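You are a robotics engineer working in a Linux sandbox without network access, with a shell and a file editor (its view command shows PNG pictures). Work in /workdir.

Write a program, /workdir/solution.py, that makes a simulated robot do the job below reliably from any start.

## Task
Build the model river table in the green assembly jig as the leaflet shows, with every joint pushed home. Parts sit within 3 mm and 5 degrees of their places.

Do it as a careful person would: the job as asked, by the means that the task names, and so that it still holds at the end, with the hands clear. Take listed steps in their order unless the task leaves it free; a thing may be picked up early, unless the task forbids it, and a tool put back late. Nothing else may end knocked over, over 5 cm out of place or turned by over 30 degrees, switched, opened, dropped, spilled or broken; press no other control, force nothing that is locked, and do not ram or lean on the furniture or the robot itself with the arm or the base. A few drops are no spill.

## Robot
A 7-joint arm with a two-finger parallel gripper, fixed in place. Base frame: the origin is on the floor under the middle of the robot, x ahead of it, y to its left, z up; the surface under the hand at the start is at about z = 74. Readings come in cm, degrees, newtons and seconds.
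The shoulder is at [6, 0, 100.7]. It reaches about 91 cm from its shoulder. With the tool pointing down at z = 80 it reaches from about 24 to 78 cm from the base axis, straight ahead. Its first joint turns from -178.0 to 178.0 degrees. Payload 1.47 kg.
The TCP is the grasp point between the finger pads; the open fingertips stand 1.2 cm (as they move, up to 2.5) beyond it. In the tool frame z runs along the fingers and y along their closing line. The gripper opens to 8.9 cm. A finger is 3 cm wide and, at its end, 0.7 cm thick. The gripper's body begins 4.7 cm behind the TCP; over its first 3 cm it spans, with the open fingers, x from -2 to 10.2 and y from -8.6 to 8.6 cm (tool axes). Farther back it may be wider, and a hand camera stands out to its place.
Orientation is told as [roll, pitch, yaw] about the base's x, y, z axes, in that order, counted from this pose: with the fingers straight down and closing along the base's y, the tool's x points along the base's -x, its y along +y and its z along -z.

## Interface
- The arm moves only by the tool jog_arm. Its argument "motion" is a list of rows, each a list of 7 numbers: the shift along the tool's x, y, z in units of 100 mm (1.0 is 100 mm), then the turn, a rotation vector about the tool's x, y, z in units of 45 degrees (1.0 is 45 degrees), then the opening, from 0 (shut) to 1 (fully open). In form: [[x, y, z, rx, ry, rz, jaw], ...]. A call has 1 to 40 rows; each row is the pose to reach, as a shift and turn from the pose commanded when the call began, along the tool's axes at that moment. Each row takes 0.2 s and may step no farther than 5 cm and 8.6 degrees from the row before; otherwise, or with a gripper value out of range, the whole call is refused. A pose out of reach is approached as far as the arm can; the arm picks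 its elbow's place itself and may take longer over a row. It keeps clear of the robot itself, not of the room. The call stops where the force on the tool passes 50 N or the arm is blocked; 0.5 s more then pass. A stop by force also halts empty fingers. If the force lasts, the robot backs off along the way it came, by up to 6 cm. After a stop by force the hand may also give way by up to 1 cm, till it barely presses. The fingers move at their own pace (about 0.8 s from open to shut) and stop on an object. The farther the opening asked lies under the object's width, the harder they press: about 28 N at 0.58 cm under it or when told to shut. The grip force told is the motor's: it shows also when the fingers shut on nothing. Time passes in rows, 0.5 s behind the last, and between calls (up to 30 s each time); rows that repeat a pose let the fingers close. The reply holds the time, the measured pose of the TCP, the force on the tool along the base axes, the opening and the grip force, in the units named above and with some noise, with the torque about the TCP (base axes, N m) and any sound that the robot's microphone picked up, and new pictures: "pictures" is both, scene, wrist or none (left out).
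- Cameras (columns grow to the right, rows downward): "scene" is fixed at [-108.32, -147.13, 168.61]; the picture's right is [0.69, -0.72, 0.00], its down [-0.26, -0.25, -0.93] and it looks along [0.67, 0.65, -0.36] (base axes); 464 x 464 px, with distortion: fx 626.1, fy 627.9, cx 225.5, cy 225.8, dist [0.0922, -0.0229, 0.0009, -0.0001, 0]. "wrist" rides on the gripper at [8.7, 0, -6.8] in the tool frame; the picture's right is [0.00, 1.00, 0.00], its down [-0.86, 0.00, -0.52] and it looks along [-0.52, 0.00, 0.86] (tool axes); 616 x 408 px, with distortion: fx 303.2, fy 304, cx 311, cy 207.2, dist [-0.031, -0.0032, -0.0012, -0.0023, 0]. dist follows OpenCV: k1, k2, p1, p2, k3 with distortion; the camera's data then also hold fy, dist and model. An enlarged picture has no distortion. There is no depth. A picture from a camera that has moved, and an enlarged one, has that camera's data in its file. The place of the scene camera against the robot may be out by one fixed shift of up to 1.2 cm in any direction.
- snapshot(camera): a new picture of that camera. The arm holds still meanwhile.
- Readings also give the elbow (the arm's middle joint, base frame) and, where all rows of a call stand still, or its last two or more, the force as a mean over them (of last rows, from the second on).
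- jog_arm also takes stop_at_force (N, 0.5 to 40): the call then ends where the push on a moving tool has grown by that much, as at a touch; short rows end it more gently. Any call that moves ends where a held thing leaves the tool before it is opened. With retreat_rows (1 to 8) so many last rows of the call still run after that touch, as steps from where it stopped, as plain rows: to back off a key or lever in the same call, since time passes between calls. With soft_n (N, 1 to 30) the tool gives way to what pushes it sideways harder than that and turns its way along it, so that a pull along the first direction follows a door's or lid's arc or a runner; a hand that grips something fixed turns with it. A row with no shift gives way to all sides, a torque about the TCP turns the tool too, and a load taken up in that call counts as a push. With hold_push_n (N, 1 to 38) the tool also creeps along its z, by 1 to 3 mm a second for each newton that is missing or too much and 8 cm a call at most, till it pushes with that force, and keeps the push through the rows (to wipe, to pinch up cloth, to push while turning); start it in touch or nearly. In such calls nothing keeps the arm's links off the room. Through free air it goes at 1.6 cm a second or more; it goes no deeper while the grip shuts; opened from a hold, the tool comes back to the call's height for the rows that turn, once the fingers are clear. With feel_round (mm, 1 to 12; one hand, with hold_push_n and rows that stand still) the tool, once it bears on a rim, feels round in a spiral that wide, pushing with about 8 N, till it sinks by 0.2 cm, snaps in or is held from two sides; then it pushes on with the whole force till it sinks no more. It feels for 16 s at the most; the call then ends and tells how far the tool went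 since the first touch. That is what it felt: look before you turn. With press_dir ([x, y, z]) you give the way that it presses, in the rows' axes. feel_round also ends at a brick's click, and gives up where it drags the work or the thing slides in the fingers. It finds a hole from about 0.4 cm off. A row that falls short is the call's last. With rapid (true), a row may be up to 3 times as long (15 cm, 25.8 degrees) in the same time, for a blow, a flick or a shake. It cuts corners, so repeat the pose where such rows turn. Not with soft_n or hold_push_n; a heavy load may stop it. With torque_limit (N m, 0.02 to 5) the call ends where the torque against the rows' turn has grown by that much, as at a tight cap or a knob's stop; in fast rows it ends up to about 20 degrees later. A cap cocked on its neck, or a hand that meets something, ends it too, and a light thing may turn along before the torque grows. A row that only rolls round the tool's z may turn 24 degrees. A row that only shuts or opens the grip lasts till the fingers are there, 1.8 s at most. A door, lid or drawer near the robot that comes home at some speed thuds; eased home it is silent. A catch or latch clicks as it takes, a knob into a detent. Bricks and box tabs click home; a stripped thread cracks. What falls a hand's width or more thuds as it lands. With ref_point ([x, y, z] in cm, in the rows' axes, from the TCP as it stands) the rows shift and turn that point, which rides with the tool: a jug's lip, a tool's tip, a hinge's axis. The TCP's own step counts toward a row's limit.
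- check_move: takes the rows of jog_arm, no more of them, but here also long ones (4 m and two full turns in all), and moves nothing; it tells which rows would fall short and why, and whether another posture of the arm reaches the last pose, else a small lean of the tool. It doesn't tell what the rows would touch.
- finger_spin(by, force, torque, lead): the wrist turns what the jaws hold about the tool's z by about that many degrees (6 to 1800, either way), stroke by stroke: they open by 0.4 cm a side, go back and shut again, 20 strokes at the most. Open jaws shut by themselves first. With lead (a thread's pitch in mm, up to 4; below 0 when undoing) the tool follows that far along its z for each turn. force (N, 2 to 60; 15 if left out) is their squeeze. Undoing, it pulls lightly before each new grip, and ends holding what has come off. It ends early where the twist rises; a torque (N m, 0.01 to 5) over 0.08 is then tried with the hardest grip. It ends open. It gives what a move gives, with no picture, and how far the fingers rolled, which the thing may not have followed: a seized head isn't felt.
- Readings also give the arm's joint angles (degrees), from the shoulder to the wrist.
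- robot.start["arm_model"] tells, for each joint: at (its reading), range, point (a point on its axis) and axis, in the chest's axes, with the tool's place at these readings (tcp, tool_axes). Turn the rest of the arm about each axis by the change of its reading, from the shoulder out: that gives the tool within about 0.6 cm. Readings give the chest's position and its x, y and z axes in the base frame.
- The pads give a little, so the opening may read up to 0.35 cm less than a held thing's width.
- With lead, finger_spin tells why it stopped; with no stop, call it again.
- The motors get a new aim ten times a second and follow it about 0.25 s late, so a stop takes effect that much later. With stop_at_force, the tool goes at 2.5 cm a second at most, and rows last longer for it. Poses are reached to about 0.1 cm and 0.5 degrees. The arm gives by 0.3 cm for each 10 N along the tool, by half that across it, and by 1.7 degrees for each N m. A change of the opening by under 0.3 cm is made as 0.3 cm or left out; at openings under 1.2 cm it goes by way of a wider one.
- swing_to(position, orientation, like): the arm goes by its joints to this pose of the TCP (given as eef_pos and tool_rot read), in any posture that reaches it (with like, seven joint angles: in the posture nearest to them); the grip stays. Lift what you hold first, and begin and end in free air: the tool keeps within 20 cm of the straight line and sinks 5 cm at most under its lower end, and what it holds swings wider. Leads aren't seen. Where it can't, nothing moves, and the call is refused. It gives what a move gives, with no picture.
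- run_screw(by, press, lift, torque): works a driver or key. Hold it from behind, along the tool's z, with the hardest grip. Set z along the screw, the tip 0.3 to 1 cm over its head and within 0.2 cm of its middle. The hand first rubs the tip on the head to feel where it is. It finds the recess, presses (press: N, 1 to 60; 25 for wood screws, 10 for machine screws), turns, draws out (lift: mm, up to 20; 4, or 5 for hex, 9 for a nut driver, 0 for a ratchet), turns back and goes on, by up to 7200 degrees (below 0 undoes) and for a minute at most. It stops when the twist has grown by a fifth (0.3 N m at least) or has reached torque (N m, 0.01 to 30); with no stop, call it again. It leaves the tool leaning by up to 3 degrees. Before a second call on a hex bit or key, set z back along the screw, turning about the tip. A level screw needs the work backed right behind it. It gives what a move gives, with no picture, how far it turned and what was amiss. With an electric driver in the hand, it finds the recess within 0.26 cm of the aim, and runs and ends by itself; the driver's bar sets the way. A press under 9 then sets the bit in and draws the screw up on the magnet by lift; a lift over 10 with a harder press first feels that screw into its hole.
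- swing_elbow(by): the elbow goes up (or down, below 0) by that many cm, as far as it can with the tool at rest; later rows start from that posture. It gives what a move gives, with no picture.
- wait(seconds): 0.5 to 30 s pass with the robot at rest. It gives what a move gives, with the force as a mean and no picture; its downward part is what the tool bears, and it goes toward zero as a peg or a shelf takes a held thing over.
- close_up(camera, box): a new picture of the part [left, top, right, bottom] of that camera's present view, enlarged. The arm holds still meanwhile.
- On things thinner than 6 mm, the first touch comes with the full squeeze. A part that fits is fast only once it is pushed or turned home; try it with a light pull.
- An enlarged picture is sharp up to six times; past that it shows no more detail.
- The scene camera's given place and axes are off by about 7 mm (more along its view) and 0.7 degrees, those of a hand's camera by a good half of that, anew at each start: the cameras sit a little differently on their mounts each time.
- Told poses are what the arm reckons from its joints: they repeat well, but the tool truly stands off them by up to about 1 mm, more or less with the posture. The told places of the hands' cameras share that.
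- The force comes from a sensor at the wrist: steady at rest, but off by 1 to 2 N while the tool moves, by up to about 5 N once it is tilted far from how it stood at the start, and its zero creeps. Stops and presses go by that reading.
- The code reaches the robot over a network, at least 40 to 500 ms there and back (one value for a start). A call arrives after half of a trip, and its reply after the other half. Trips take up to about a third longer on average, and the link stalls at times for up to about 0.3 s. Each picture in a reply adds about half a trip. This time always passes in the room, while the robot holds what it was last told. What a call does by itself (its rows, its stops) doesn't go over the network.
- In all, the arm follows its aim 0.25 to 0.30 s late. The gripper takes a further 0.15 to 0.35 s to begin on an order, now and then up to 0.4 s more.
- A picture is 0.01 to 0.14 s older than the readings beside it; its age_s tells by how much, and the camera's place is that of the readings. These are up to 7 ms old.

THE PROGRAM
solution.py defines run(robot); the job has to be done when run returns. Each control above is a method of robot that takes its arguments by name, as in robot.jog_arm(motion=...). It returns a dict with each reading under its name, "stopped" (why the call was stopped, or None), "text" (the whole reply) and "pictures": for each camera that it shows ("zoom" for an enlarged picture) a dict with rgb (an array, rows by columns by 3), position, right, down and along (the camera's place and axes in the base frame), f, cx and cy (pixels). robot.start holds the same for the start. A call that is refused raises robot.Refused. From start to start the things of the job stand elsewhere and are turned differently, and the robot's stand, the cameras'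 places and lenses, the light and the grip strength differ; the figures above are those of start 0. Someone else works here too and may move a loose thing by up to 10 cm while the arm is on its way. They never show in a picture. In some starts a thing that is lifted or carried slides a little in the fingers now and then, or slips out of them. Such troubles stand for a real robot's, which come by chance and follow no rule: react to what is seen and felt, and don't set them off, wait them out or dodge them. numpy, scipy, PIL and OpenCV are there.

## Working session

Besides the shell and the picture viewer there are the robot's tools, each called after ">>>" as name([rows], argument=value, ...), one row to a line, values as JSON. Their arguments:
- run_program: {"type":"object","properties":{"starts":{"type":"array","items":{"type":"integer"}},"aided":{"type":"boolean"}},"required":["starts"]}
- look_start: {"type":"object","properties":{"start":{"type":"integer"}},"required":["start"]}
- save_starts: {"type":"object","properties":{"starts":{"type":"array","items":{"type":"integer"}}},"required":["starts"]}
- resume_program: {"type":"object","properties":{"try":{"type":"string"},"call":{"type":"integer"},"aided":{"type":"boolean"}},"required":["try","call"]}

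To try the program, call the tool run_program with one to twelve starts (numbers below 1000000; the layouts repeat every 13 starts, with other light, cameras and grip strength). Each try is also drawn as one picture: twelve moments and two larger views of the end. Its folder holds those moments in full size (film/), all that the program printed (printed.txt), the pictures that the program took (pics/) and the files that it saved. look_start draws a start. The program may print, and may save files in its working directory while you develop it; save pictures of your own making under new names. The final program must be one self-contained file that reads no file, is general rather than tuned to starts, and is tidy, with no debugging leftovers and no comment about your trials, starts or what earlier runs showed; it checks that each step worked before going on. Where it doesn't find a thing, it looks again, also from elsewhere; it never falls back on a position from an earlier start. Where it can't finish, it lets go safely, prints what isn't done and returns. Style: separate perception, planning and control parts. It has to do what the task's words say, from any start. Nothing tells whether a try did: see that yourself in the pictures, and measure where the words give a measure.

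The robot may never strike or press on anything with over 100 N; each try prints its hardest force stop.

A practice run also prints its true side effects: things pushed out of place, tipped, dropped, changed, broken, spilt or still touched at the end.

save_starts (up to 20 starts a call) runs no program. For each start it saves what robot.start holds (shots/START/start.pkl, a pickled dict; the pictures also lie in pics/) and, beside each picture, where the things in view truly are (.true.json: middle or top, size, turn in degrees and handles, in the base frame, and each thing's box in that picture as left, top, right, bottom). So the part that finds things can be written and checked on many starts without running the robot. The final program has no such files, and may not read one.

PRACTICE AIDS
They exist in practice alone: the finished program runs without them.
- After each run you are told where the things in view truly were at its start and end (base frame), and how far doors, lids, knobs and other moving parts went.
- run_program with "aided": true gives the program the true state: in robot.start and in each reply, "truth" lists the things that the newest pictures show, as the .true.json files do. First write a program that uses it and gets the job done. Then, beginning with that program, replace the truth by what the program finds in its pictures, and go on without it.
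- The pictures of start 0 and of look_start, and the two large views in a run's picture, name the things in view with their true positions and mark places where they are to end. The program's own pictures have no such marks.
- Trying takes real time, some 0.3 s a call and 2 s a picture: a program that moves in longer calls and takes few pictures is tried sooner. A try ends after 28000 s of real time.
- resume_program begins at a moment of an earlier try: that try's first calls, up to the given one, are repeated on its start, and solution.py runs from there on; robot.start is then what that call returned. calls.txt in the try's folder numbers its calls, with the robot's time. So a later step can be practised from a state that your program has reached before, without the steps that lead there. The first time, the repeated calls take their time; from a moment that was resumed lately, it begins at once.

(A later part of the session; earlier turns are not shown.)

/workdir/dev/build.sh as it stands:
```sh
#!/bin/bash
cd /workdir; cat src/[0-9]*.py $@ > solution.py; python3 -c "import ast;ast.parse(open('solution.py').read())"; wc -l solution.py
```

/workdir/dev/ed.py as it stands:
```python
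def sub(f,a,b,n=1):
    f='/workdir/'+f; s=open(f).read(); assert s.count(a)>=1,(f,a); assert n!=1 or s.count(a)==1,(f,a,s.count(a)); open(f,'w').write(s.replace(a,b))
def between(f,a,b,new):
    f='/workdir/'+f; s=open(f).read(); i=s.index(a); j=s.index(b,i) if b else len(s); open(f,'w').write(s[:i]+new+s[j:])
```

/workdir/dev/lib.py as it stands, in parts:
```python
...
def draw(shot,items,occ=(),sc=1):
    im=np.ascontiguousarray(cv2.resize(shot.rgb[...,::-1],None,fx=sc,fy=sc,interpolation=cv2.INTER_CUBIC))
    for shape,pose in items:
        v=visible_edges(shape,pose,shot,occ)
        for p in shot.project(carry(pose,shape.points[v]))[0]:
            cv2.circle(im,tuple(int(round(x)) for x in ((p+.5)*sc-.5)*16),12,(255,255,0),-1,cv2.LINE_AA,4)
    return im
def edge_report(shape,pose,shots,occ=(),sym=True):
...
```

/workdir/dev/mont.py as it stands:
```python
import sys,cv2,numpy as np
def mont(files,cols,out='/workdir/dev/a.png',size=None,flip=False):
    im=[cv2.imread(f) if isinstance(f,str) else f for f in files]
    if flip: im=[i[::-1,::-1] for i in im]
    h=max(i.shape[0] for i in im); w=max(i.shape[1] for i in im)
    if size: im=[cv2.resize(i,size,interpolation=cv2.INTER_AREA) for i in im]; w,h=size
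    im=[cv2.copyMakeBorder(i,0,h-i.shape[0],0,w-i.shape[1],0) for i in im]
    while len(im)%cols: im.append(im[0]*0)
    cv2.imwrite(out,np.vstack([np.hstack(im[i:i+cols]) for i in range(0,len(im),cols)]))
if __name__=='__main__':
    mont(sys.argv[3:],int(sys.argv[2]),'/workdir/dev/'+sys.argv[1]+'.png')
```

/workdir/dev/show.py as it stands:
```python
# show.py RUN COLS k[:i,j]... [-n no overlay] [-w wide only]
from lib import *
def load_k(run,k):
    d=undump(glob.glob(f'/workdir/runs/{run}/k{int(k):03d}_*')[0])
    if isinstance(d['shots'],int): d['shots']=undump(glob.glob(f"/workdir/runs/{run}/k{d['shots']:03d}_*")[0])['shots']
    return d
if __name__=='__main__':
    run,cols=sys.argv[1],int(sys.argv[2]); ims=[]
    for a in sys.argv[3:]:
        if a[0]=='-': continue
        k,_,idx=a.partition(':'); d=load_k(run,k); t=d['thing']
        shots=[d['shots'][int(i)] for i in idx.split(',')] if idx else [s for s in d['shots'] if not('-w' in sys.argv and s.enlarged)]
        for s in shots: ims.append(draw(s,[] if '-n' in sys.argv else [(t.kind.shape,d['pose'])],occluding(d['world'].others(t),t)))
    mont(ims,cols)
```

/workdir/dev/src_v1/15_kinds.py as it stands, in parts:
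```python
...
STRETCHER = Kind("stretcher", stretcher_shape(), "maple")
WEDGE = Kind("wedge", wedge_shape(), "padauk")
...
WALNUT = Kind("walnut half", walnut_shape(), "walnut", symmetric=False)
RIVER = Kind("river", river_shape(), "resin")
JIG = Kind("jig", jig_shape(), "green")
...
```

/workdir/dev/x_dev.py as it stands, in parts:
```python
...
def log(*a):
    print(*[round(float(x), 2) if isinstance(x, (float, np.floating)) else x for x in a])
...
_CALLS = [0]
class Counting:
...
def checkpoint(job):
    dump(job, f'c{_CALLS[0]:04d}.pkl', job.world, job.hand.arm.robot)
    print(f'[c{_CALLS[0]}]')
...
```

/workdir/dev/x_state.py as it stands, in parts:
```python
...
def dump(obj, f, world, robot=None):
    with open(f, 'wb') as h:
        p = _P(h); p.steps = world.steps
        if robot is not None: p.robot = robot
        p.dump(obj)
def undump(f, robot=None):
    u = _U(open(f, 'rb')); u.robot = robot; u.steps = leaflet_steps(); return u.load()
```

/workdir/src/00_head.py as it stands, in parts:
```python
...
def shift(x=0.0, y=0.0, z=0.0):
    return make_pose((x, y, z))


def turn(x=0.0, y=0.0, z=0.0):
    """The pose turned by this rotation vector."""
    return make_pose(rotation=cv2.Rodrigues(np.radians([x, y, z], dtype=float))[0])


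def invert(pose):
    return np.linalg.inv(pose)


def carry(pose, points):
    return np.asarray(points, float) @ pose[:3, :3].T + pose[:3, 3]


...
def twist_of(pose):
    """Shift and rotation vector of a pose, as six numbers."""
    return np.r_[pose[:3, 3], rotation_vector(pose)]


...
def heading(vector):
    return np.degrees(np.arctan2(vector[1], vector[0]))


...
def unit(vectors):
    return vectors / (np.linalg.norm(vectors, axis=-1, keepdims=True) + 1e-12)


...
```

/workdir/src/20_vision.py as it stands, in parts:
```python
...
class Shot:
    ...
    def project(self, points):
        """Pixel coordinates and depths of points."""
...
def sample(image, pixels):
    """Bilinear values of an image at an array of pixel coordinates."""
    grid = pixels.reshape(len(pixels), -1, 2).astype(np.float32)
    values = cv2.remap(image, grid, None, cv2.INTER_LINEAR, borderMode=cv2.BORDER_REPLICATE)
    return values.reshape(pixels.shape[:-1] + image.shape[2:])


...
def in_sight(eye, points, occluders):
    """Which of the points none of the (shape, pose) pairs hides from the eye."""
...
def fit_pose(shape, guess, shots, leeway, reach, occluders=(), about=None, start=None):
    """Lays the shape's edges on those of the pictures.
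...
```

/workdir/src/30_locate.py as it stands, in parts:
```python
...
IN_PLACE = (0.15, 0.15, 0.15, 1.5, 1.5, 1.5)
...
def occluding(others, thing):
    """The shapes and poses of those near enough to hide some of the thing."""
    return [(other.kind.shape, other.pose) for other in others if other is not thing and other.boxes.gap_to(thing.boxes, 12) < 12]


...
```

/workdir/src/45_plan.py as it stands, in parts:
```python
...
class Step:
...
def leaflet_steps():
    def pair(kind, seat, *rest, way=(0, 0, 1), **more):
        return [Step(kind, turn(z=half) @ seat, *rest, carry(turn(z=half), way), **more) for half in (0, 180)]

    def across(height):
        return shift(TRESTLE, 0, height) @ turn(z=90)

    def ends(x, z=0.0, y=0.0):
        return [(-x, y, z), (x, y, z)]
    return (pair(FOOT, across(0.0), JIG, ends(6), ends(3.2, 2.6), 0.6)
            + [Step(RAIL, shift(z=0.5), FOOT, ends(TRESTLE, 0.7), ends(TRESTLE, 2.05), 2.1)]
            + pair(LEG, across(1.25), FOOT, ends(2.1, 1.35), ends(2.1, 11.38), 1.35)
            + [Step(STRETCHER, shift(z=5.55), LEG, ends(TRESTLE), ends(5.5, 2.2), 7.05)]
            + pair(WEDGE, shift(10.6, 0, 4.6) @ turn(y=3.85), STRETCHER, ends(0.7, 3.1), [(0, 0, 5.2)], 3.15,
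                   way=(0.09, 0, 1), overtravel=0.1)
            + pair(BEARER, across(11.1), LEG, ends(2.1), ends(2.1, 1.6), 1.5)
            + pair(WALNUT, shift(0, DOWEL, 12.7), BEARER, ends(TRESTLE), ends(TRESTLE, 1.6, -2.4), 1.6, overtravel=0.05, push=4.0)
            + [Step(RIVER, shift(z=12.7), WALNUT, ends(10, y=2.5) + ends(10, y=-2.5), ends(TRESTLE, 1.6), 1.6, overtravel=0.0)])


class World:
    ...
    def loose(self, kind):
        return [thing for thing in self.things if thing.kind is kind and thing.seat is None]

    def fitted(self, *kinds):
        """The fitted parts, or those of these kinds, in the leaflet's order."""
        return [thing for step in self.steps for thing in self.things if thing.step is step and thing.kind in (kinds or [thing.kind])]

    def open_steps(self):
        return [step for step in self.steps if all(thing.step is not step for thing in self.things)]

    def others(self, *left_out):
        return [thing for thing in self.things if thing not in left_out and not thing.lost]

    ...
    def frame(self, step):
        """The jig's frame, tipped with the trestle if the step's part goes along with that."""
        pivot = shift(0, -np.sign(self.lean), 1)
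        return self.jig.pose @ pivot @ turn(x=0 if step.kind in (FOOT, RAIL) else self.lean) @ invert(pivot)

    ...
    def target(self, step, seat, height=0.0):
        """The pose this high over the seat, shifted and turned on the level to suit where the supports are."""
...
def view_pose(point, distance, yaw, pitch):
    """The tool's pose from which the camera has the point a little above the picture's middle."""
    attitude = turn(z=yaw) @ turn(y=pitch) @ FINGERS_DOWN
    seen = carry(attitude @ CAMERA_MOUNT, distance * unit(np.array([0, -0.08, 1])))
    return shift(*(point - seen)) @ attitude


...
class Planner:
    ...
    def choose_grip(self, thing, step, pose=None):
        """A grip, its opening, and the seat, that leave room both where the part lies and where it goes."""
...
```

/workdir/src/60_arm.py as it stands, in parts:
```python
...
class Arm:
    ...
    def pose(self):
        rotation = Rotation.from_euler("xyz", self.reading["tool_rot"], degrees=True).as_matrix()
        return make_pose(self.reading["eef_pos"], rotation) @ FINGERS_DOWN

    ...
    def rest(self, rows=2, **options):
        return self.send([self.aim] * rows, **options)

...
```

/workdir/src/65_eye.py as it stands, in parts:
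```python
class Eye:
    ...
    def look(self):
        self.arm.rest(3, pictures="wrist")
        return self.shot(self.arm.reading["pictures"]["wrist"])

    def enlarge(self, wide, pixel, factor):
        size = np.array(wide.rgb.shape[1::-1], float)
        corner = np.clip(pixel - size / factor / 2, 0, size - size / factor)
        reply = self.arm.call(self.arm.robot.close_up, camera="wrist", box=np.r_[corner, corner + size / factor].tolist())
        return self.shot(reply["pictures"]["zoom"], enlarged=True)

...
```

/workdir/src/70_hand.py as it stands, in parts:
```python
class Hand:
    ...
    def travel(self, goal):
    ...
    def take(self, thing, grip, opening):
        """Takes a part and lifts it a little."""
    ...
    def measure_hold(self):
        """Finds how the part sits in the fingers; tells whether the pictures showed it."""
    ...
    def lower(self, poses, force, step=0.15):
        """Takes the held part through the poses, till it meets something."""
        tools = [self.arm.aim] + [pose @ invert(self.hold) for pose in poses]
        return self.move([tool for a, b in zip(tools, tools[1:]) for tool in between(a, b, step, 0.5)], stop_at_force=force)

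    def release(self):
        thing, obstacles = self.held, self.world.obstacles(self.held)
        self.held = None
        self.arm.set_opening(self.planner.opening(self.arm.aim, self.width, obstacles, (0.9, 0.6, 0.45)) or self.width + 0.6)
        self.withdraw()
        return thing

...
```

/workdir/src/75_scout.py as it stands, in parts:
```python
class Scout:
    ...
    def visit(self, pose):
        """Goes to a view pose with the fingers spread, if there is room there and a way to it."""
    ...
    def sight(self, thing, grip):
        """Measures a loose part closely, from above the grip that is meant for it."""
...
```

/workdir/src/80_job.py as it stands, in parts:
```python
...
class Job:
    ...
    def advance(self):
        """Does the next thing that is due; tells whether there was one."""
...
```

View /workdir/dev/a.png

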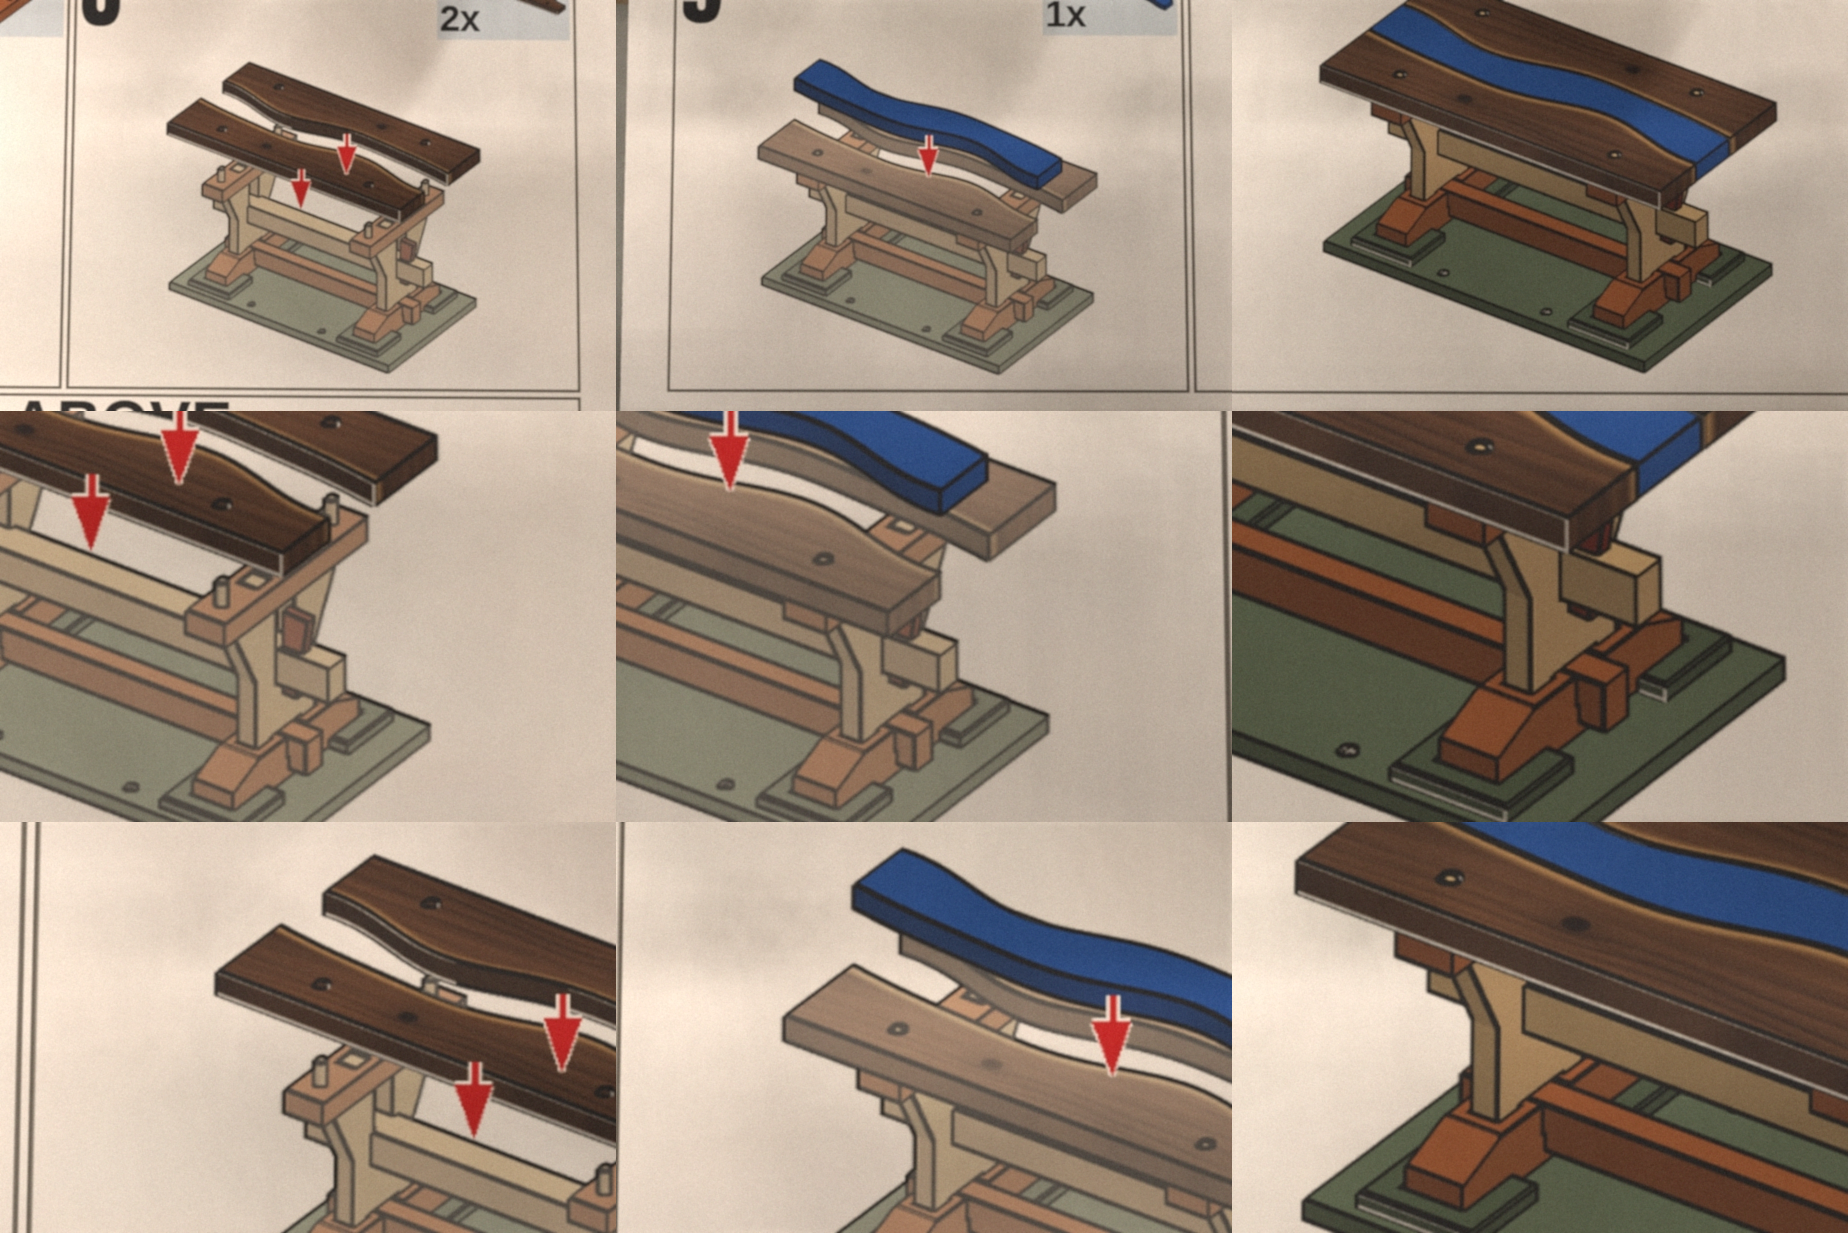

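```bash
cd /workdir/dev; cat > t21.py <<'E'
from lib import *
steps=leaflet_steps()
def items(upto,wz=0,wx=0,wt=0):
    it=[(JIG.shape,np.eye(4))]
    for s in steps[:upto]:
        p=s.seat
        if s.kind is WEDGE and p[0,3]>0: p=shift(wx,0,wz)@p@shift(z=2.6)@turn(y=wt)@shift(z=-2.6)
        it.append((s.kind.shape,p))
    return it
eye=np.array([560,-820,600.])*3
def vis(it):
    out=[]
    for sh,po in it:
        w=carry(po,sh.points); v=in_sight(eye,w,it); out.append((w[v],sh.tangents[v]@po[:3,:3].T))
    return out
def pr(m,X):
    h=np.c_[X,np.ones(len(X))]@np.r_[m,1].reshape(3,4).T; return h[:,:2]/h[:,2:]
cases={'z1_2':(10,[((14,8,0),(430,313)),((13.5,-.8,7.75),(329,258)),((13.5,.8,7.75),(346,245)),((13.5,-.8,5.55),(329,291)),((10.8,-6.8,12.7),(224,213)),((8.2,-6.8,12.7),(186,198)),((10.8,6.8,12.7),(367,106)),((10.8,-6,0.6),(233,397)),((4.5,-6.6,0),(131,376)),((14,8,-.9),(430,327))]),
'z3_2':(13,[((14,8,0),(553,246)),((13.5,-.8,7.75),(405,163)),((13.5,.8,7.75),(429,145)),((13.5,-.8,5.55),(405,211)),((15,-7.4,14.3),(336,107)),((15,-7.4,12.7),(336,141)),((10.8,-6,0.6),(267,370)),((4.5,-6.6,0),(116,339)),((14,8,-.9),(553,266))])}
ims=[]
for name,(upto,P) in cases.items():
    im=cv2.imread(f'../runs/018_start11/{name}.png'); g=cv2.GaussianBlur(np.log(im[...,1].astype(np.float32)+10),(0,0),1.0)
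    X=np.array([p for p,_ in P],float);U=np.array([u for _,u in P],float)
    A=np.linalg.lstsq(np.c_[X,np.ones(len(X))],U,rcond=None)[0].T; m=np.r_[A.ravel(),0,0,0]
    it=items(upto); V=vis(it)
    W=np.concatenate([v[0] for v,(sh,_) in zip(V,it) if sh not in (WEDGE.shape,WALNUT.shape,RIVER.shape)]); T=np.concatenate([v[1] for v,(sh,_) in zip(V,it) if sh not in (WEDGE.shape,WALNUT.shape,RIVER.shape)])
    for rep in range(4):
        p=pr(m,W); t=unit(pr(m,W+.01*T)-p); n=t[:,::-1]*[1,-1]
        ok=(p>8).all(1)&(p<[608,400]).all(1)
        s=np.arange(-7,7.01,.25); prof=sample(g,p[:,None]+s[:,None]*n[:,None])
        k=prof[:,14:-14].argmin(1)+14; i=np.arange(len(k))
        depth=np.minimum(prof[i,k-12],prof[i,k+12])-prof[i,k]
        ok&=depth>0.12
        tgt=p+n*s[k][:,None]
        m=least_squares(lambda m:((pr(m,W[ok])-tgt[ok])*n[ok]).sum(1),m,x_scale='jac',loss='cauchy',f_scale=.7).x
    print(name,ok.sum(),np.median(np.abs(((pr(m,W[ok])-tgt[ok])*n[ok]).sum(1))))
    c0=pr(m,np.array([[11,0,7.2]]))[0]; sc=7 if upto==10 else 5; hw=np.array([230,400])/sc
    for wz in (None,0.15,0,-0.3):
        M=np.array([[sc,0,-(c0[0]-hw[0])*sc],[0,sc,-(c0[1]-hw[1])*sc]])
        c=cv2.warpAffine(np.clip(im*1.3,0,255).astype(np.uint8),M,(460,800),flags=cv2.INTER_CUBIC)
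        if wz is not None:
            for w,_ in vis(items(upto,wz)):
                if len(w):
                    for p in pr(m,w)@M[:,:2].T+M[:,2]: cv2.circle(c,tuple(int(x) for x in p),2,(255,255,0),-1)
        ims.append(c)
mont(ims,4)
E
python3 t21.py
```

```text
z1_2 1678 0.7248350764709403
z3_2 993 0.7662938538692803
```

View /workdir/dev/a.png

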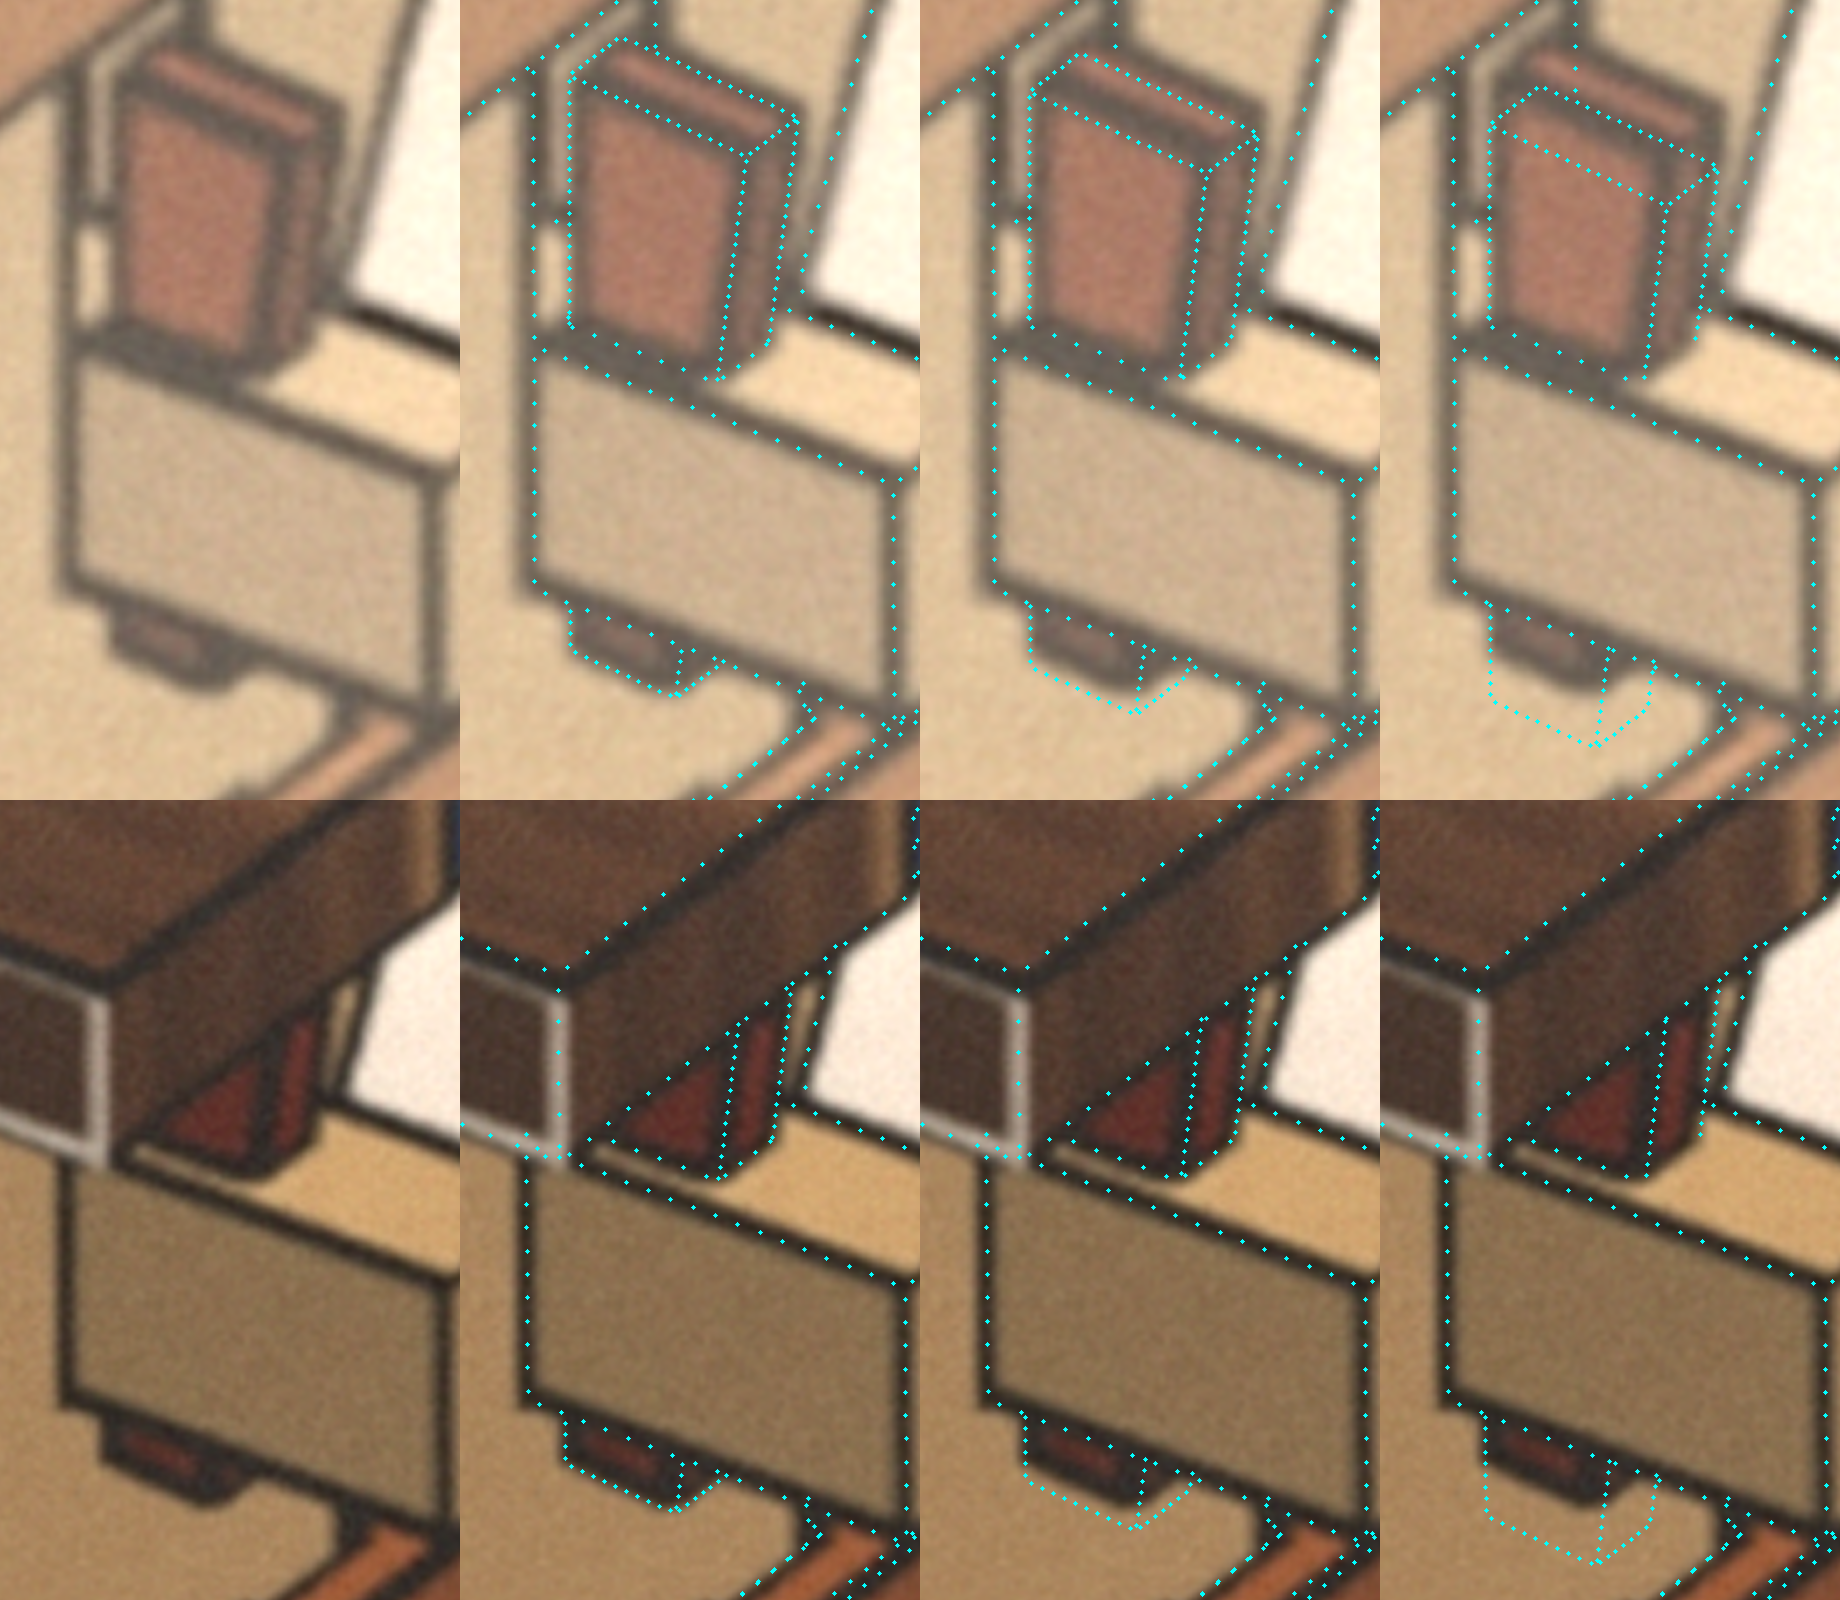

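```bash
cd /workdir/dev; cat > x_w.py <<'E'
def run(robot):
    job = undump('/workdir/runs/016_start5/c0670.pkl', robot); job.hand.arm.reading = robot.start
    sc=job.scout; w=job.world; out=[]
    for t in w.fitted(WEDGE):
        for facing in (90,-90,60,120):
            for dist,pitch in ((14,-50),(16,-42),(18,-35),(20,-30)):
                if sc.visit(view_pose(t.middle,dist,heading(w.jig.pose[:3,0])+facing,pitch)):
                    wide=sc.eye.look(); print(facing,dist,pitch,[ {k:v for k,v in x.items() if k!='box'} for x in job.hand.arm.reading['truth'] if 'wedge' in x['name']])
                    s=sc.eye.enlarge(wide,wide.project(t.middle)[0],3*dist/15); out.append((t,s))
                    break
    dump(dict(world=w,shots=out),'wedges.pkl',w)
E
cd ..; dev/build.sh dev/x_state.py dev/x_dev.py dev/x_w.py
```

```text
2041 solution.py
```

>>> resume_program(try="016_start5", call=670, aided=true)

```text
start 5: the program ran to its end; ended at 996 s after 44 calls; force stops 0; side effects: none; picture: runs/019_start5/film.png
truly, at the start (base frame, cm): table foot middle [53.7, 10.9, 75.3], turned -124.0 degrees; table leg middle [69.2, 27.2, 80.5], turned -46.0 degrees; tusk wedge middle [76.4, 19.8, 77.4], turned -46.0 degrees; top bearer middle [60.6, 14.1, 75.6], turned 44.0 degrees; walnut top half middle [29.1, 44.6, 74.8], turned 47.0 degrees; table foot middle [84.8, 34.9, 75.3], turned -123.0 degrees; table leg middle [72.7, 23.6, 80.5], turned -46.0 degrees; tusk wedge middle [79.4, 16.7, 77.4], turned -46.0 degrees; top bearer middle [62.9, -0.4, 75.6], turned -119.0 degrees; walnut top half middle [20.7, 70.8, 74.8], turned -141.0 degrees; foot rail middle [42.9, 28.6, 75.0], turned -42.0 degrees; slotted stretcher middle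 [34.5, 23.0, 75.1], turned 147.0 degrees; resin river middle [30.2, 63.7, 74.8], turned 43.0 degrees
truly, at the end (base frame, cm): table foot middle [54.5, 31.5, 76.2], turned -45.0 degrees; table leg middle [54.5, 31.6, 81.9], turned -45.0 degrees; tusk wedge middle [55.4, 30.7, 81.8], turned 135.0 degrees; top bearer middle [54.6, 31.6, 87.6], turned 135.0 degrees; walnut top half middle [29.1, 44.6, 74.8], turned 47.0 degrees; table foot middle [41.1, 44.9, 76.2], turned -45.0 degrees; table leg middle [41.1, 44.9, 81.9], turned 135.0 degrees; tusk wedge middle [40.3, 45.8, 81.9], turned -45.0 degrees; top bearer middle [41.1, 44.9, 87.6], turned -45.0 degrees; walnut top half middle [20.7, 70.8, 74.8], turned -141.0 degrees; foot rail middle [47.8, 38.2, 76.4], turned 135.0 degrees; slotted stretcher middle [47.8, 38.2, 81.6], turned 135.0 degrees; resin river middle [30.2, 63.7, 74.8], turned 43.0 degrees; leaflet middle [66.2, 58.8, 87.3], turned -38.0 degrees; slotted block middle [74.4, 21.8, 75.0], turned -46.0 degrees
90 14 -50 [{'name': 'tusk wedge', 'centre': [55.4, 30.7, 81.8], 'size': [1.7, 0.7, 5.2], 'yaw': 135.0, 'tilt': 3, 'foot_top_z': [79.2, 84.5]}, {'name': 'tusk wedge', 'centre': [40.3, 45.8, 81.9], 'size': [1.7, 0.7, 5.2], 'yaw': -45.0, 'tilt': 3, 'foot_top_z': [79.2, 84.5]}]
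60 18 -35 [{'name': 'tusk wedge', 'centre': [55.4, 30.7, 81.8], 'size': [1.7, 0.7, 5.2], 'yaw': 135.0, 'tilt': 3, 'foot_top_z': [79.2, 84.5]}, {'name': 'tusk wedge', 'centre': [40.3, 45.8, 81.9], 'size': [1.7, 0.7, 5.2], 'yaw': -45.0, 'tilt': 3, 'foot_top_z': [79.2, 84.5]}]
120 20 -30 [{'name': 'tusk wedge', 'centre': [55.4, 30.7, 81.8], 'size': [1.7, 0.7, 5.2], 'yaw': 135.0, 'tilt': 3, 'foot_top_z': [79.2, 84.5]}, {'name': 'tusk wedge', 'centre': [40.3, 45.8, 81.9], 'size': [1.7, 0.7, 5.2], 'yaw': -45.0, 'tilt': 3, 'foot_top_z': [79.2, 84.5]}]
90 14 -50 [{'name': 'tusk wedge', 'centre': [55.4, 30.7, 81.8], 'size': [1.7, 0.7, 5.2], 'yaw': 135.0, 'tilt': 3, 'foot_top_z': [79.2, 84.5]}, {'name': 'tusk wedge', 'centre': [40.3, 45.8, 81.9], 'size': [1.7, 0.7, 5.2], 'yaw': -45.0, 'tilt': 3, 'foot_top_z': [79.2, 84.5]}]
60 20 -30 [{'name': 'tusk wedge', 'centre': [55.4, 30.7, 81.8], 'size': [1.7, 0.7, 5.2], 'yaw': 135.0, 'tilt': 3, 'foot_top_z': [79.2, 84.5]}, {'name': 'tusk wedge', 'centre': [40.3, 45.8, 81.9], 'size': [1.7, 0.7, 5.2], 'yaw': -45.0, 'tilt': 3, 'foot_top_z': [79.2, 84.5]}]
120 16 -42 [{'name': 'tusk wedge', 'centre': [55.4, 30.7, 81.8], 'size': [1.7, 0.7, 5.2], 'yaw': 135.0, 'tilt': 3, 'foot_top_z': [79.2, 84.5]}, {'name': 'tusk wedge', 'centre': [40.3, 45.8, 81.9], 'size': [1.7, 0.7, 5.2], 'yaw': -45.0, 'tilt': 3, 'foot_top_z': [79.2, 84.5]}]
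```

```bash
cd /workdir/dev; python3 - <<'E'
from show import *
d=undump('../runs/019_start5/wedges.pkl'); w=d['world']; ims=[]
for t in w.fitted(WEDGE):
    sh=[s for x,s in d['shots'] if x is t]
    f=fit_pose(WEDGE.shape,t.pose,sh,IN_PLACE,0.3,occluding(w.others(),t))
    print(twist_of(invert(w.jig.pose)@f.pose@shift(z=2.6)),f.support,f.weakest)
    edge_report(WEDGE.shape,f.pose,sh,occluding(w.others(),t))
    ims+=[draw(s,[(WEDGE.shape,f.pose)],occluding(w.others(),t))[::-1,::-1] for s in sh]
mont(ims,3)
E
```

```text
[ 10.64    0.053   6.97    5.105  -1.546 179.604] 0.78364396 0.5599756015540334
    slant [] 89 [-0.015 -0.018  0.001]  <<<
    x [0.35 0.  ] 19 [ 0.    -0.001  0.009] 
    x [0.35 5.2 ] 61 [ 0.    -0.005  0.003] 
    y [0.5 0. ] 7 [ 0. -0. -0.] 
    y [0.85 5.2 ] 12 [-0.005 -0.    -0.01 ] 
[-10.646   0.095   6.915   1.861  -3.484  -0.802] 0.7845507 0.5397346914963601
    slant [] 87 [-0.008 -0.047  0.001]  <<<
    x [0.35 0.  ] 18 [-0.     0.035  0.036]  <<<
    x [0.35 5.2 ] 62 [ 0.     0.003 -0.001] 
    y [0.5 0. ] 7 [ 0.003 -0.    -0.001] 
    y [0.85 5.2 ] 12 [-0.007  0.    -0.006] 
```

View /workdir/dev/a.png

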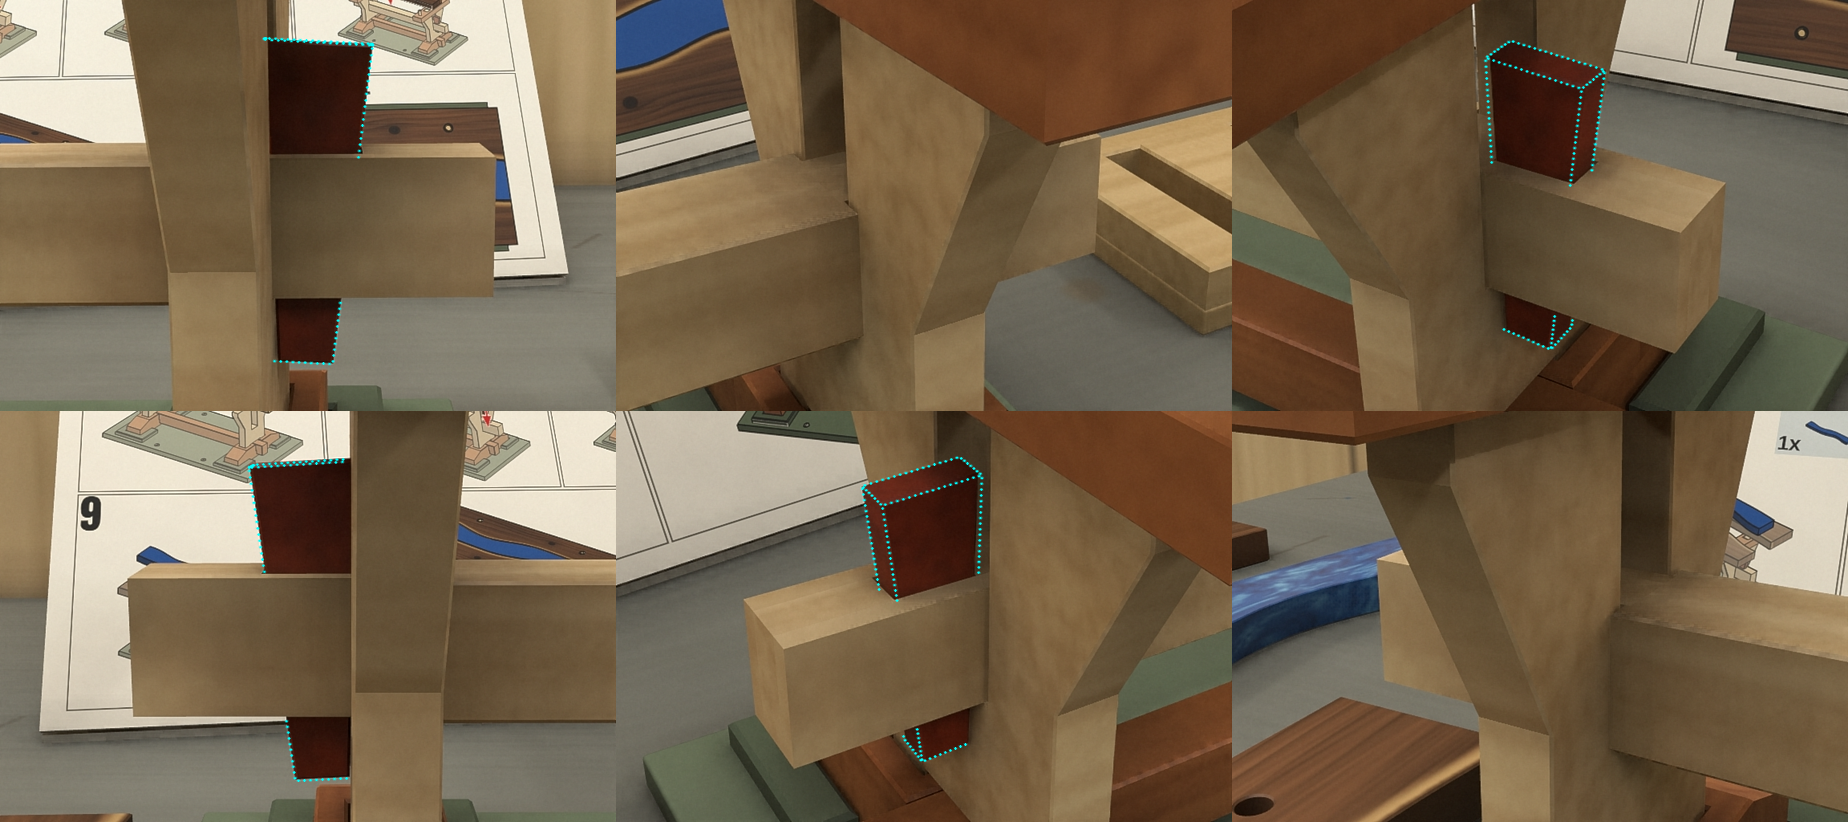

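```bash
cd /workdir/dev; cat > x_w.py <<'E'
def run(robot):
    job = undump('/workdir/runs/016_start5/c0450.pkl', robot); job.hand.arm.reading = robot.start
    sc=job.scout; w=job.world; hand=job.hand; arm=hand.arm; pl=job.planner; out=[]
    J=invert(w.jig.pose)
    for stop in (0.45,0.15):
        step=w.open_steps()[0]
        thing=next(t for t in w.loose(WEDGE) if pl.choose_grip(t,step))
        sc.sight(thing,pl.choose_grip(thing,step)[0])
        grip,opening,seat=pl.choose_grip(thing,step)
        hand.take(thing,grip,opening)
        hand.travel(w.target(step,seat,step.entry+2)@invert(hand.hold)); hand.measure_hold()
        aside=shift(*w.jig.pose[:3,0]*0.06*np.sign(step.seat[0,3]))
        hand.lower([aside@w.target(step,seat,step.entry+1)],5,0.5); hand.lower([aside@w.target(step,seat,2)],4); hand.lower([w.target(step,seat,1.0)],4)
        for h in np.arange(0.75,stop-0.01,-0.1):
            hand.lower([w.target(step,seat,h)],4); arm.rest(4)
            log('h',h,carry(J,thing.middle),arm.reading['contact_force'])
        thing.step,thing.seat=step,seat; hand.release(); t0=arm.reading['time_s']
        thing.pose=seat
        sgn=np.sign(step.seat[0,3])
        for dist,pitch,facing in ((15,-35,90+30*sgn),(17,-30,90+30*sgn),(20,-25,90+40*sgn)):
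            if sc.visit(view_pose(thing.middle,dist,heading(w.jig.pose[:3,0])+facing,pitch)): break
        for dt in (0,10,30,30):
            if dt: robot.wait(seconds=dt)
            wide=sc.eye.look(); s=sc.eye.enlarge(wide,wide.project(thing.middle)[0],3)
            f=fit_pose(WEDGE.shape,thing.pose,[s],(.06,.06,.4,1,1,1),0.5,occluding(w.others(),thing))
            log('t',arm.reading['time_s']-t0,carry(J@f.pose,(0,0,2.6)),f.support,[(x['centre'],x['tilt']) for x in arm.reading['truth'] if 'wedge' in x['name']])
E
cd ..; dev/build.sh dev/x_state.py dev/x_dev.py dev/x_w.py
```

```text
2056 solution.py
```

>>> resume_program(try="016_start5", call=449, aided=true)

```text
start 5: the program ran to its end; ended at 919 s after 124 calls; force stops 0; side effects: none; picture: runs/020_start5/film.png
truly, at the start (base frame, cm): table foot middle [53.7, 10.9, 75.3], turned -124.0 degrees; table leg middle [69.2, 27.2, 80.5], turned -46.0 degrees; tusk wedge middle [76.4, 19.8, 77.4], turned -46.0 degrees; top bearer middle [60.6, 14.1, 75.6], turned 44.0 degrees; walnut top half middle [29.1, 44.6, 74.8], turned 47.0 degrees; table foot middle [84.8, 34.9, 75.3], turned -123.0 degrees; table leg middle [72.7, 23.6, 80.5], turned -46.0 degrees; tusk wedge middle [79.4, 16.7, 77.4], turned -46.0 degrees; top bearer middle [62.9, -0.4, 75.6], turned -119.0 degrees; walnut top half middle [20.7, 70.8, 74.8], turned -141.0 degrees; foot rail middle [42.9, 28.6, 75.0], turned -42.0 degrees; slotted stretcher middle [34.5, 23.0, 75.1], turned 147.0 degrees; resin river middle [30.2, 63.7, 74.8], turned 43.0 degrees
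truly, at the end (base frame, cm): table foot middle [54.5, 31.5, 76.2], turned -45.0 degrees; table leg middle [54.5, 31.6, 81.9], turned -45.0 degrees; tusk wedge middle [55.4, 30.7, 81.8], turned 135.0 degrees; top bearer middle [60.6, 14.1, 75.6], turned 44.0 degrees; walnut top half middle [29.1, 44.6, 74.8], turned 47.0 degrees; table foot middle [41.1, 44.9, 76.2], turned -45.0 degrees; table leg middle [41.1, 44.9, 81.9], turned 135.0 degrees; tusk wedge middle [40.2, 45.8, 82.2], turned -45.0 degrees; top bearer middle [62.9, -0.4, 75.6], turned -119.0 degrees; walnut top half middle [20.7, 70.8, 74.8], turned -141.0 degrees; foot rail middle [47.8, 38.2, 76.4], turned 135.0 degrees; slotted stretcher middle [47.8, 38.2, 81.6], turned 135.0 degrees; resin river middle [30.2, 63.7, 74.8], turned 43.0 degrees; leaflet middle [66.2, 58.8, 87.3], turned -38.0 degrees
 lies on the row's line, as far along as the tool got 2.58 0.34 [-0.2, 0.3, 1.5] 0.68
h 0.65 [11.17  0.17 10.4 ] [0.0, 0.4, 1.0]
stopped: stopped in row 4: the force on the tool changed by as much as was asked; the commanded pose now lies on the row's line, as far along as the tool got 2.68 0.29 [0.0, 0.5, 1.1] 0.68
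h 0.55 [11.13  0.09 10.4 ] [0.0, 0.5, 0.1]
h 0.45 [10.85  0.08  7.7 ] [0.6, 0.8, 0.4]
t 7.5 [10.71 -0.03  6.94] 0.69 [([55.4, 30.7, 81.8], 3), ([79.4, 16.7, 77.4], 0)]
t 19.5 [10.71 -0.03  6.94] 0.7 [([55.4, 30.7, 81.8], 3), ([79.4, 16.7, 77.4], 0)]
t 51.4 [10.71 -0.03  6.94] 0.7 [([55.4, 30.7, 81.8], 3), ([79.4, 16.7, 77.4], 0)]
t 83.3 [10.71 -0.03  6.94] 0.69 [([55.4, 30.7, 81.8], 3), ([79.4, 16.7, 77.4], 0)]
[k4] sight wedge [0.13 0.01 0.   0.02 0.21 0.61] 0.97 0.83
at grip wedge 3.0 2.3 True [-0.02  0.03 -0.02  0.14 -0.33  0.19] 0.89 0.68 [ 0.    0.   -0.02  0.25  0.12  0.29]
shut 0.72 0.7 27.7 [0.0, 0.1, -0.2]
[k5] hold [-0.01  0.01 -0.   -0.05 -0.   -0.15] 0.86 0.59
[k6] hold [-0.   -0.    0.   -0.02 -0.   -0.11] 0.87 0.62
stopped: stopped in row 11: the force on the tool changed by as much as was asked; the commanded pose now lies on the row's line, as far along as the tool got 1.22 0.17 [-0.1, -0.1, 0.7] 0.68
stopped: stopped in row 4: the force on the tool changed by as much as was asked; the commanded pose now lies on the row's line, as far along as the tool got 2.23 0.17 [-0.1, -0.1, 0.5] 0.68
stopped: stopped in row 4: the force on the tool changed by as much as was asked; the commanded pose now lies on the row's line, as far along as the tool got 2.48 0.17 [0.2, -0.2, 0.4] 0.68
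h 0.75 [-11.11   0.14  10.42] [0.1, -0.4, -0.1]
stopped: stopped in row 4: the force on the tool changed by as much as was asked; the commanded pose now lies on the row's line, as far along as the tool got 2.58 0.17 [-0.1, -0.4, 0.3] 0.68
h 0.65 [-11.16   0.05  10.43] [-0.1, -0.5, 0.0]
h 0.55 [-10.85   0.04   7.78] [0.0, -0.6, -0.3]
h 0.45 [-10.83   0.05   7.66] [0.2, -0.4, 0.0]
h 0.35 [-10.82   0.05   7.59] [-0.1, -0.1, -0.2]
h 0.25 [-10.82   0.05   7.49] [-0.2, -0.2, -0.2]
h 0.15 [-10.81   0.04   7.39] [-0.4, -0.3, 0.1]
t 9.0 [-10.77  -0.     7.29] 0.61 [([55.4, 30.7, 81.8], 3), ([40.2, 45.8, 82.2], 4)]
t 20.9 [-10.77  -0.     7.28] 0.6 [([55.4, 30.7, 81.8], 3), ([40.2, 45.8, 82.2], 4)]
t 52.8 [-10.77  -0.     7.28] 0.59 [([55.4, 30.7, 81.8], 3), ([40.2, 45.8, 82.2], 4)]
t 84.7 [-10.77  -0.     7.28] 0.58 [([55.4, 30.7, 81.8], 3), ([40.2, 45.8, 82.2], 4)]
```

```bash
cd /workdir/dev; python3 - <<'E'
from ed import *
sub('src/45_plan.py','''shift(10.6, 0, 4.6) @ turn(y=3.85), STRETCHER, ends(0.7, 3.1), [(0, 0, 5.2)], 3.15,
                   way=(0.09, 0, 1), overtravel=0.1)''','''shift(10.6, 0, 4.75) @ turn(y=3.85), STRETCHER, ends(0.7, 3.0), [(0, 0, 5.2)], 3.0,
                   way=(0.09, 0, 1), overtravel=0.0, push=3.0)''')
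E
cat > x_w.py <<'E'
def wedge_watch(job):
    sc=job.scout; w=job.world; J=invert(w.jig.pose); arm=job.hand.arm
    for thing in w.fitted(WEDGE):
        sgn=np.sign(thing.step.seat[0,3])
        for dist,pitch,facing in ((16,-42,90+40*sgn),(18,-40,90+50*sgn),(20,-35,90+60*sgn),(22,-35,90+70*sgn)):
            if sc.visit(view_pose(thing.middle,dist,heading(w.jig.pose[:3,0])+facing,pitch)): break
        wide=sc.eye.look(); s=sc.eye.enlarge(wide,wide.project(thing.middle)[0],3)
        f=fit_pose(WEDGE.shape,thing.pose,[s],(.06,.06,.4,1,1,1),0.5,occluding(w.others(),thing))
        log('WEDGE',carry(invert(w.frame(thing.step))@f.pose,(0,0,2.6))-(0,0,2.6),f.support,[(x['centre'][2],x['tilt']) for x in arm.reading['truth'] if 'wedge' in x['name']])
def run(robot):
    robot=Counting(robot); _CALLS[0]=449
    job = undump('/workdir/runs/016_start5/c0450.pkl', robot); job.hand.arm.reading = robot.start
    job.reviewed={WALNUT,None}
    while job.advance():
        wedge_watch(job); checkpoint(job)
E
cd ..; dev/build.sh dev/x_state.py dev/x_dev.py dev/x_w.py
```

```text
2045 solution.py
```

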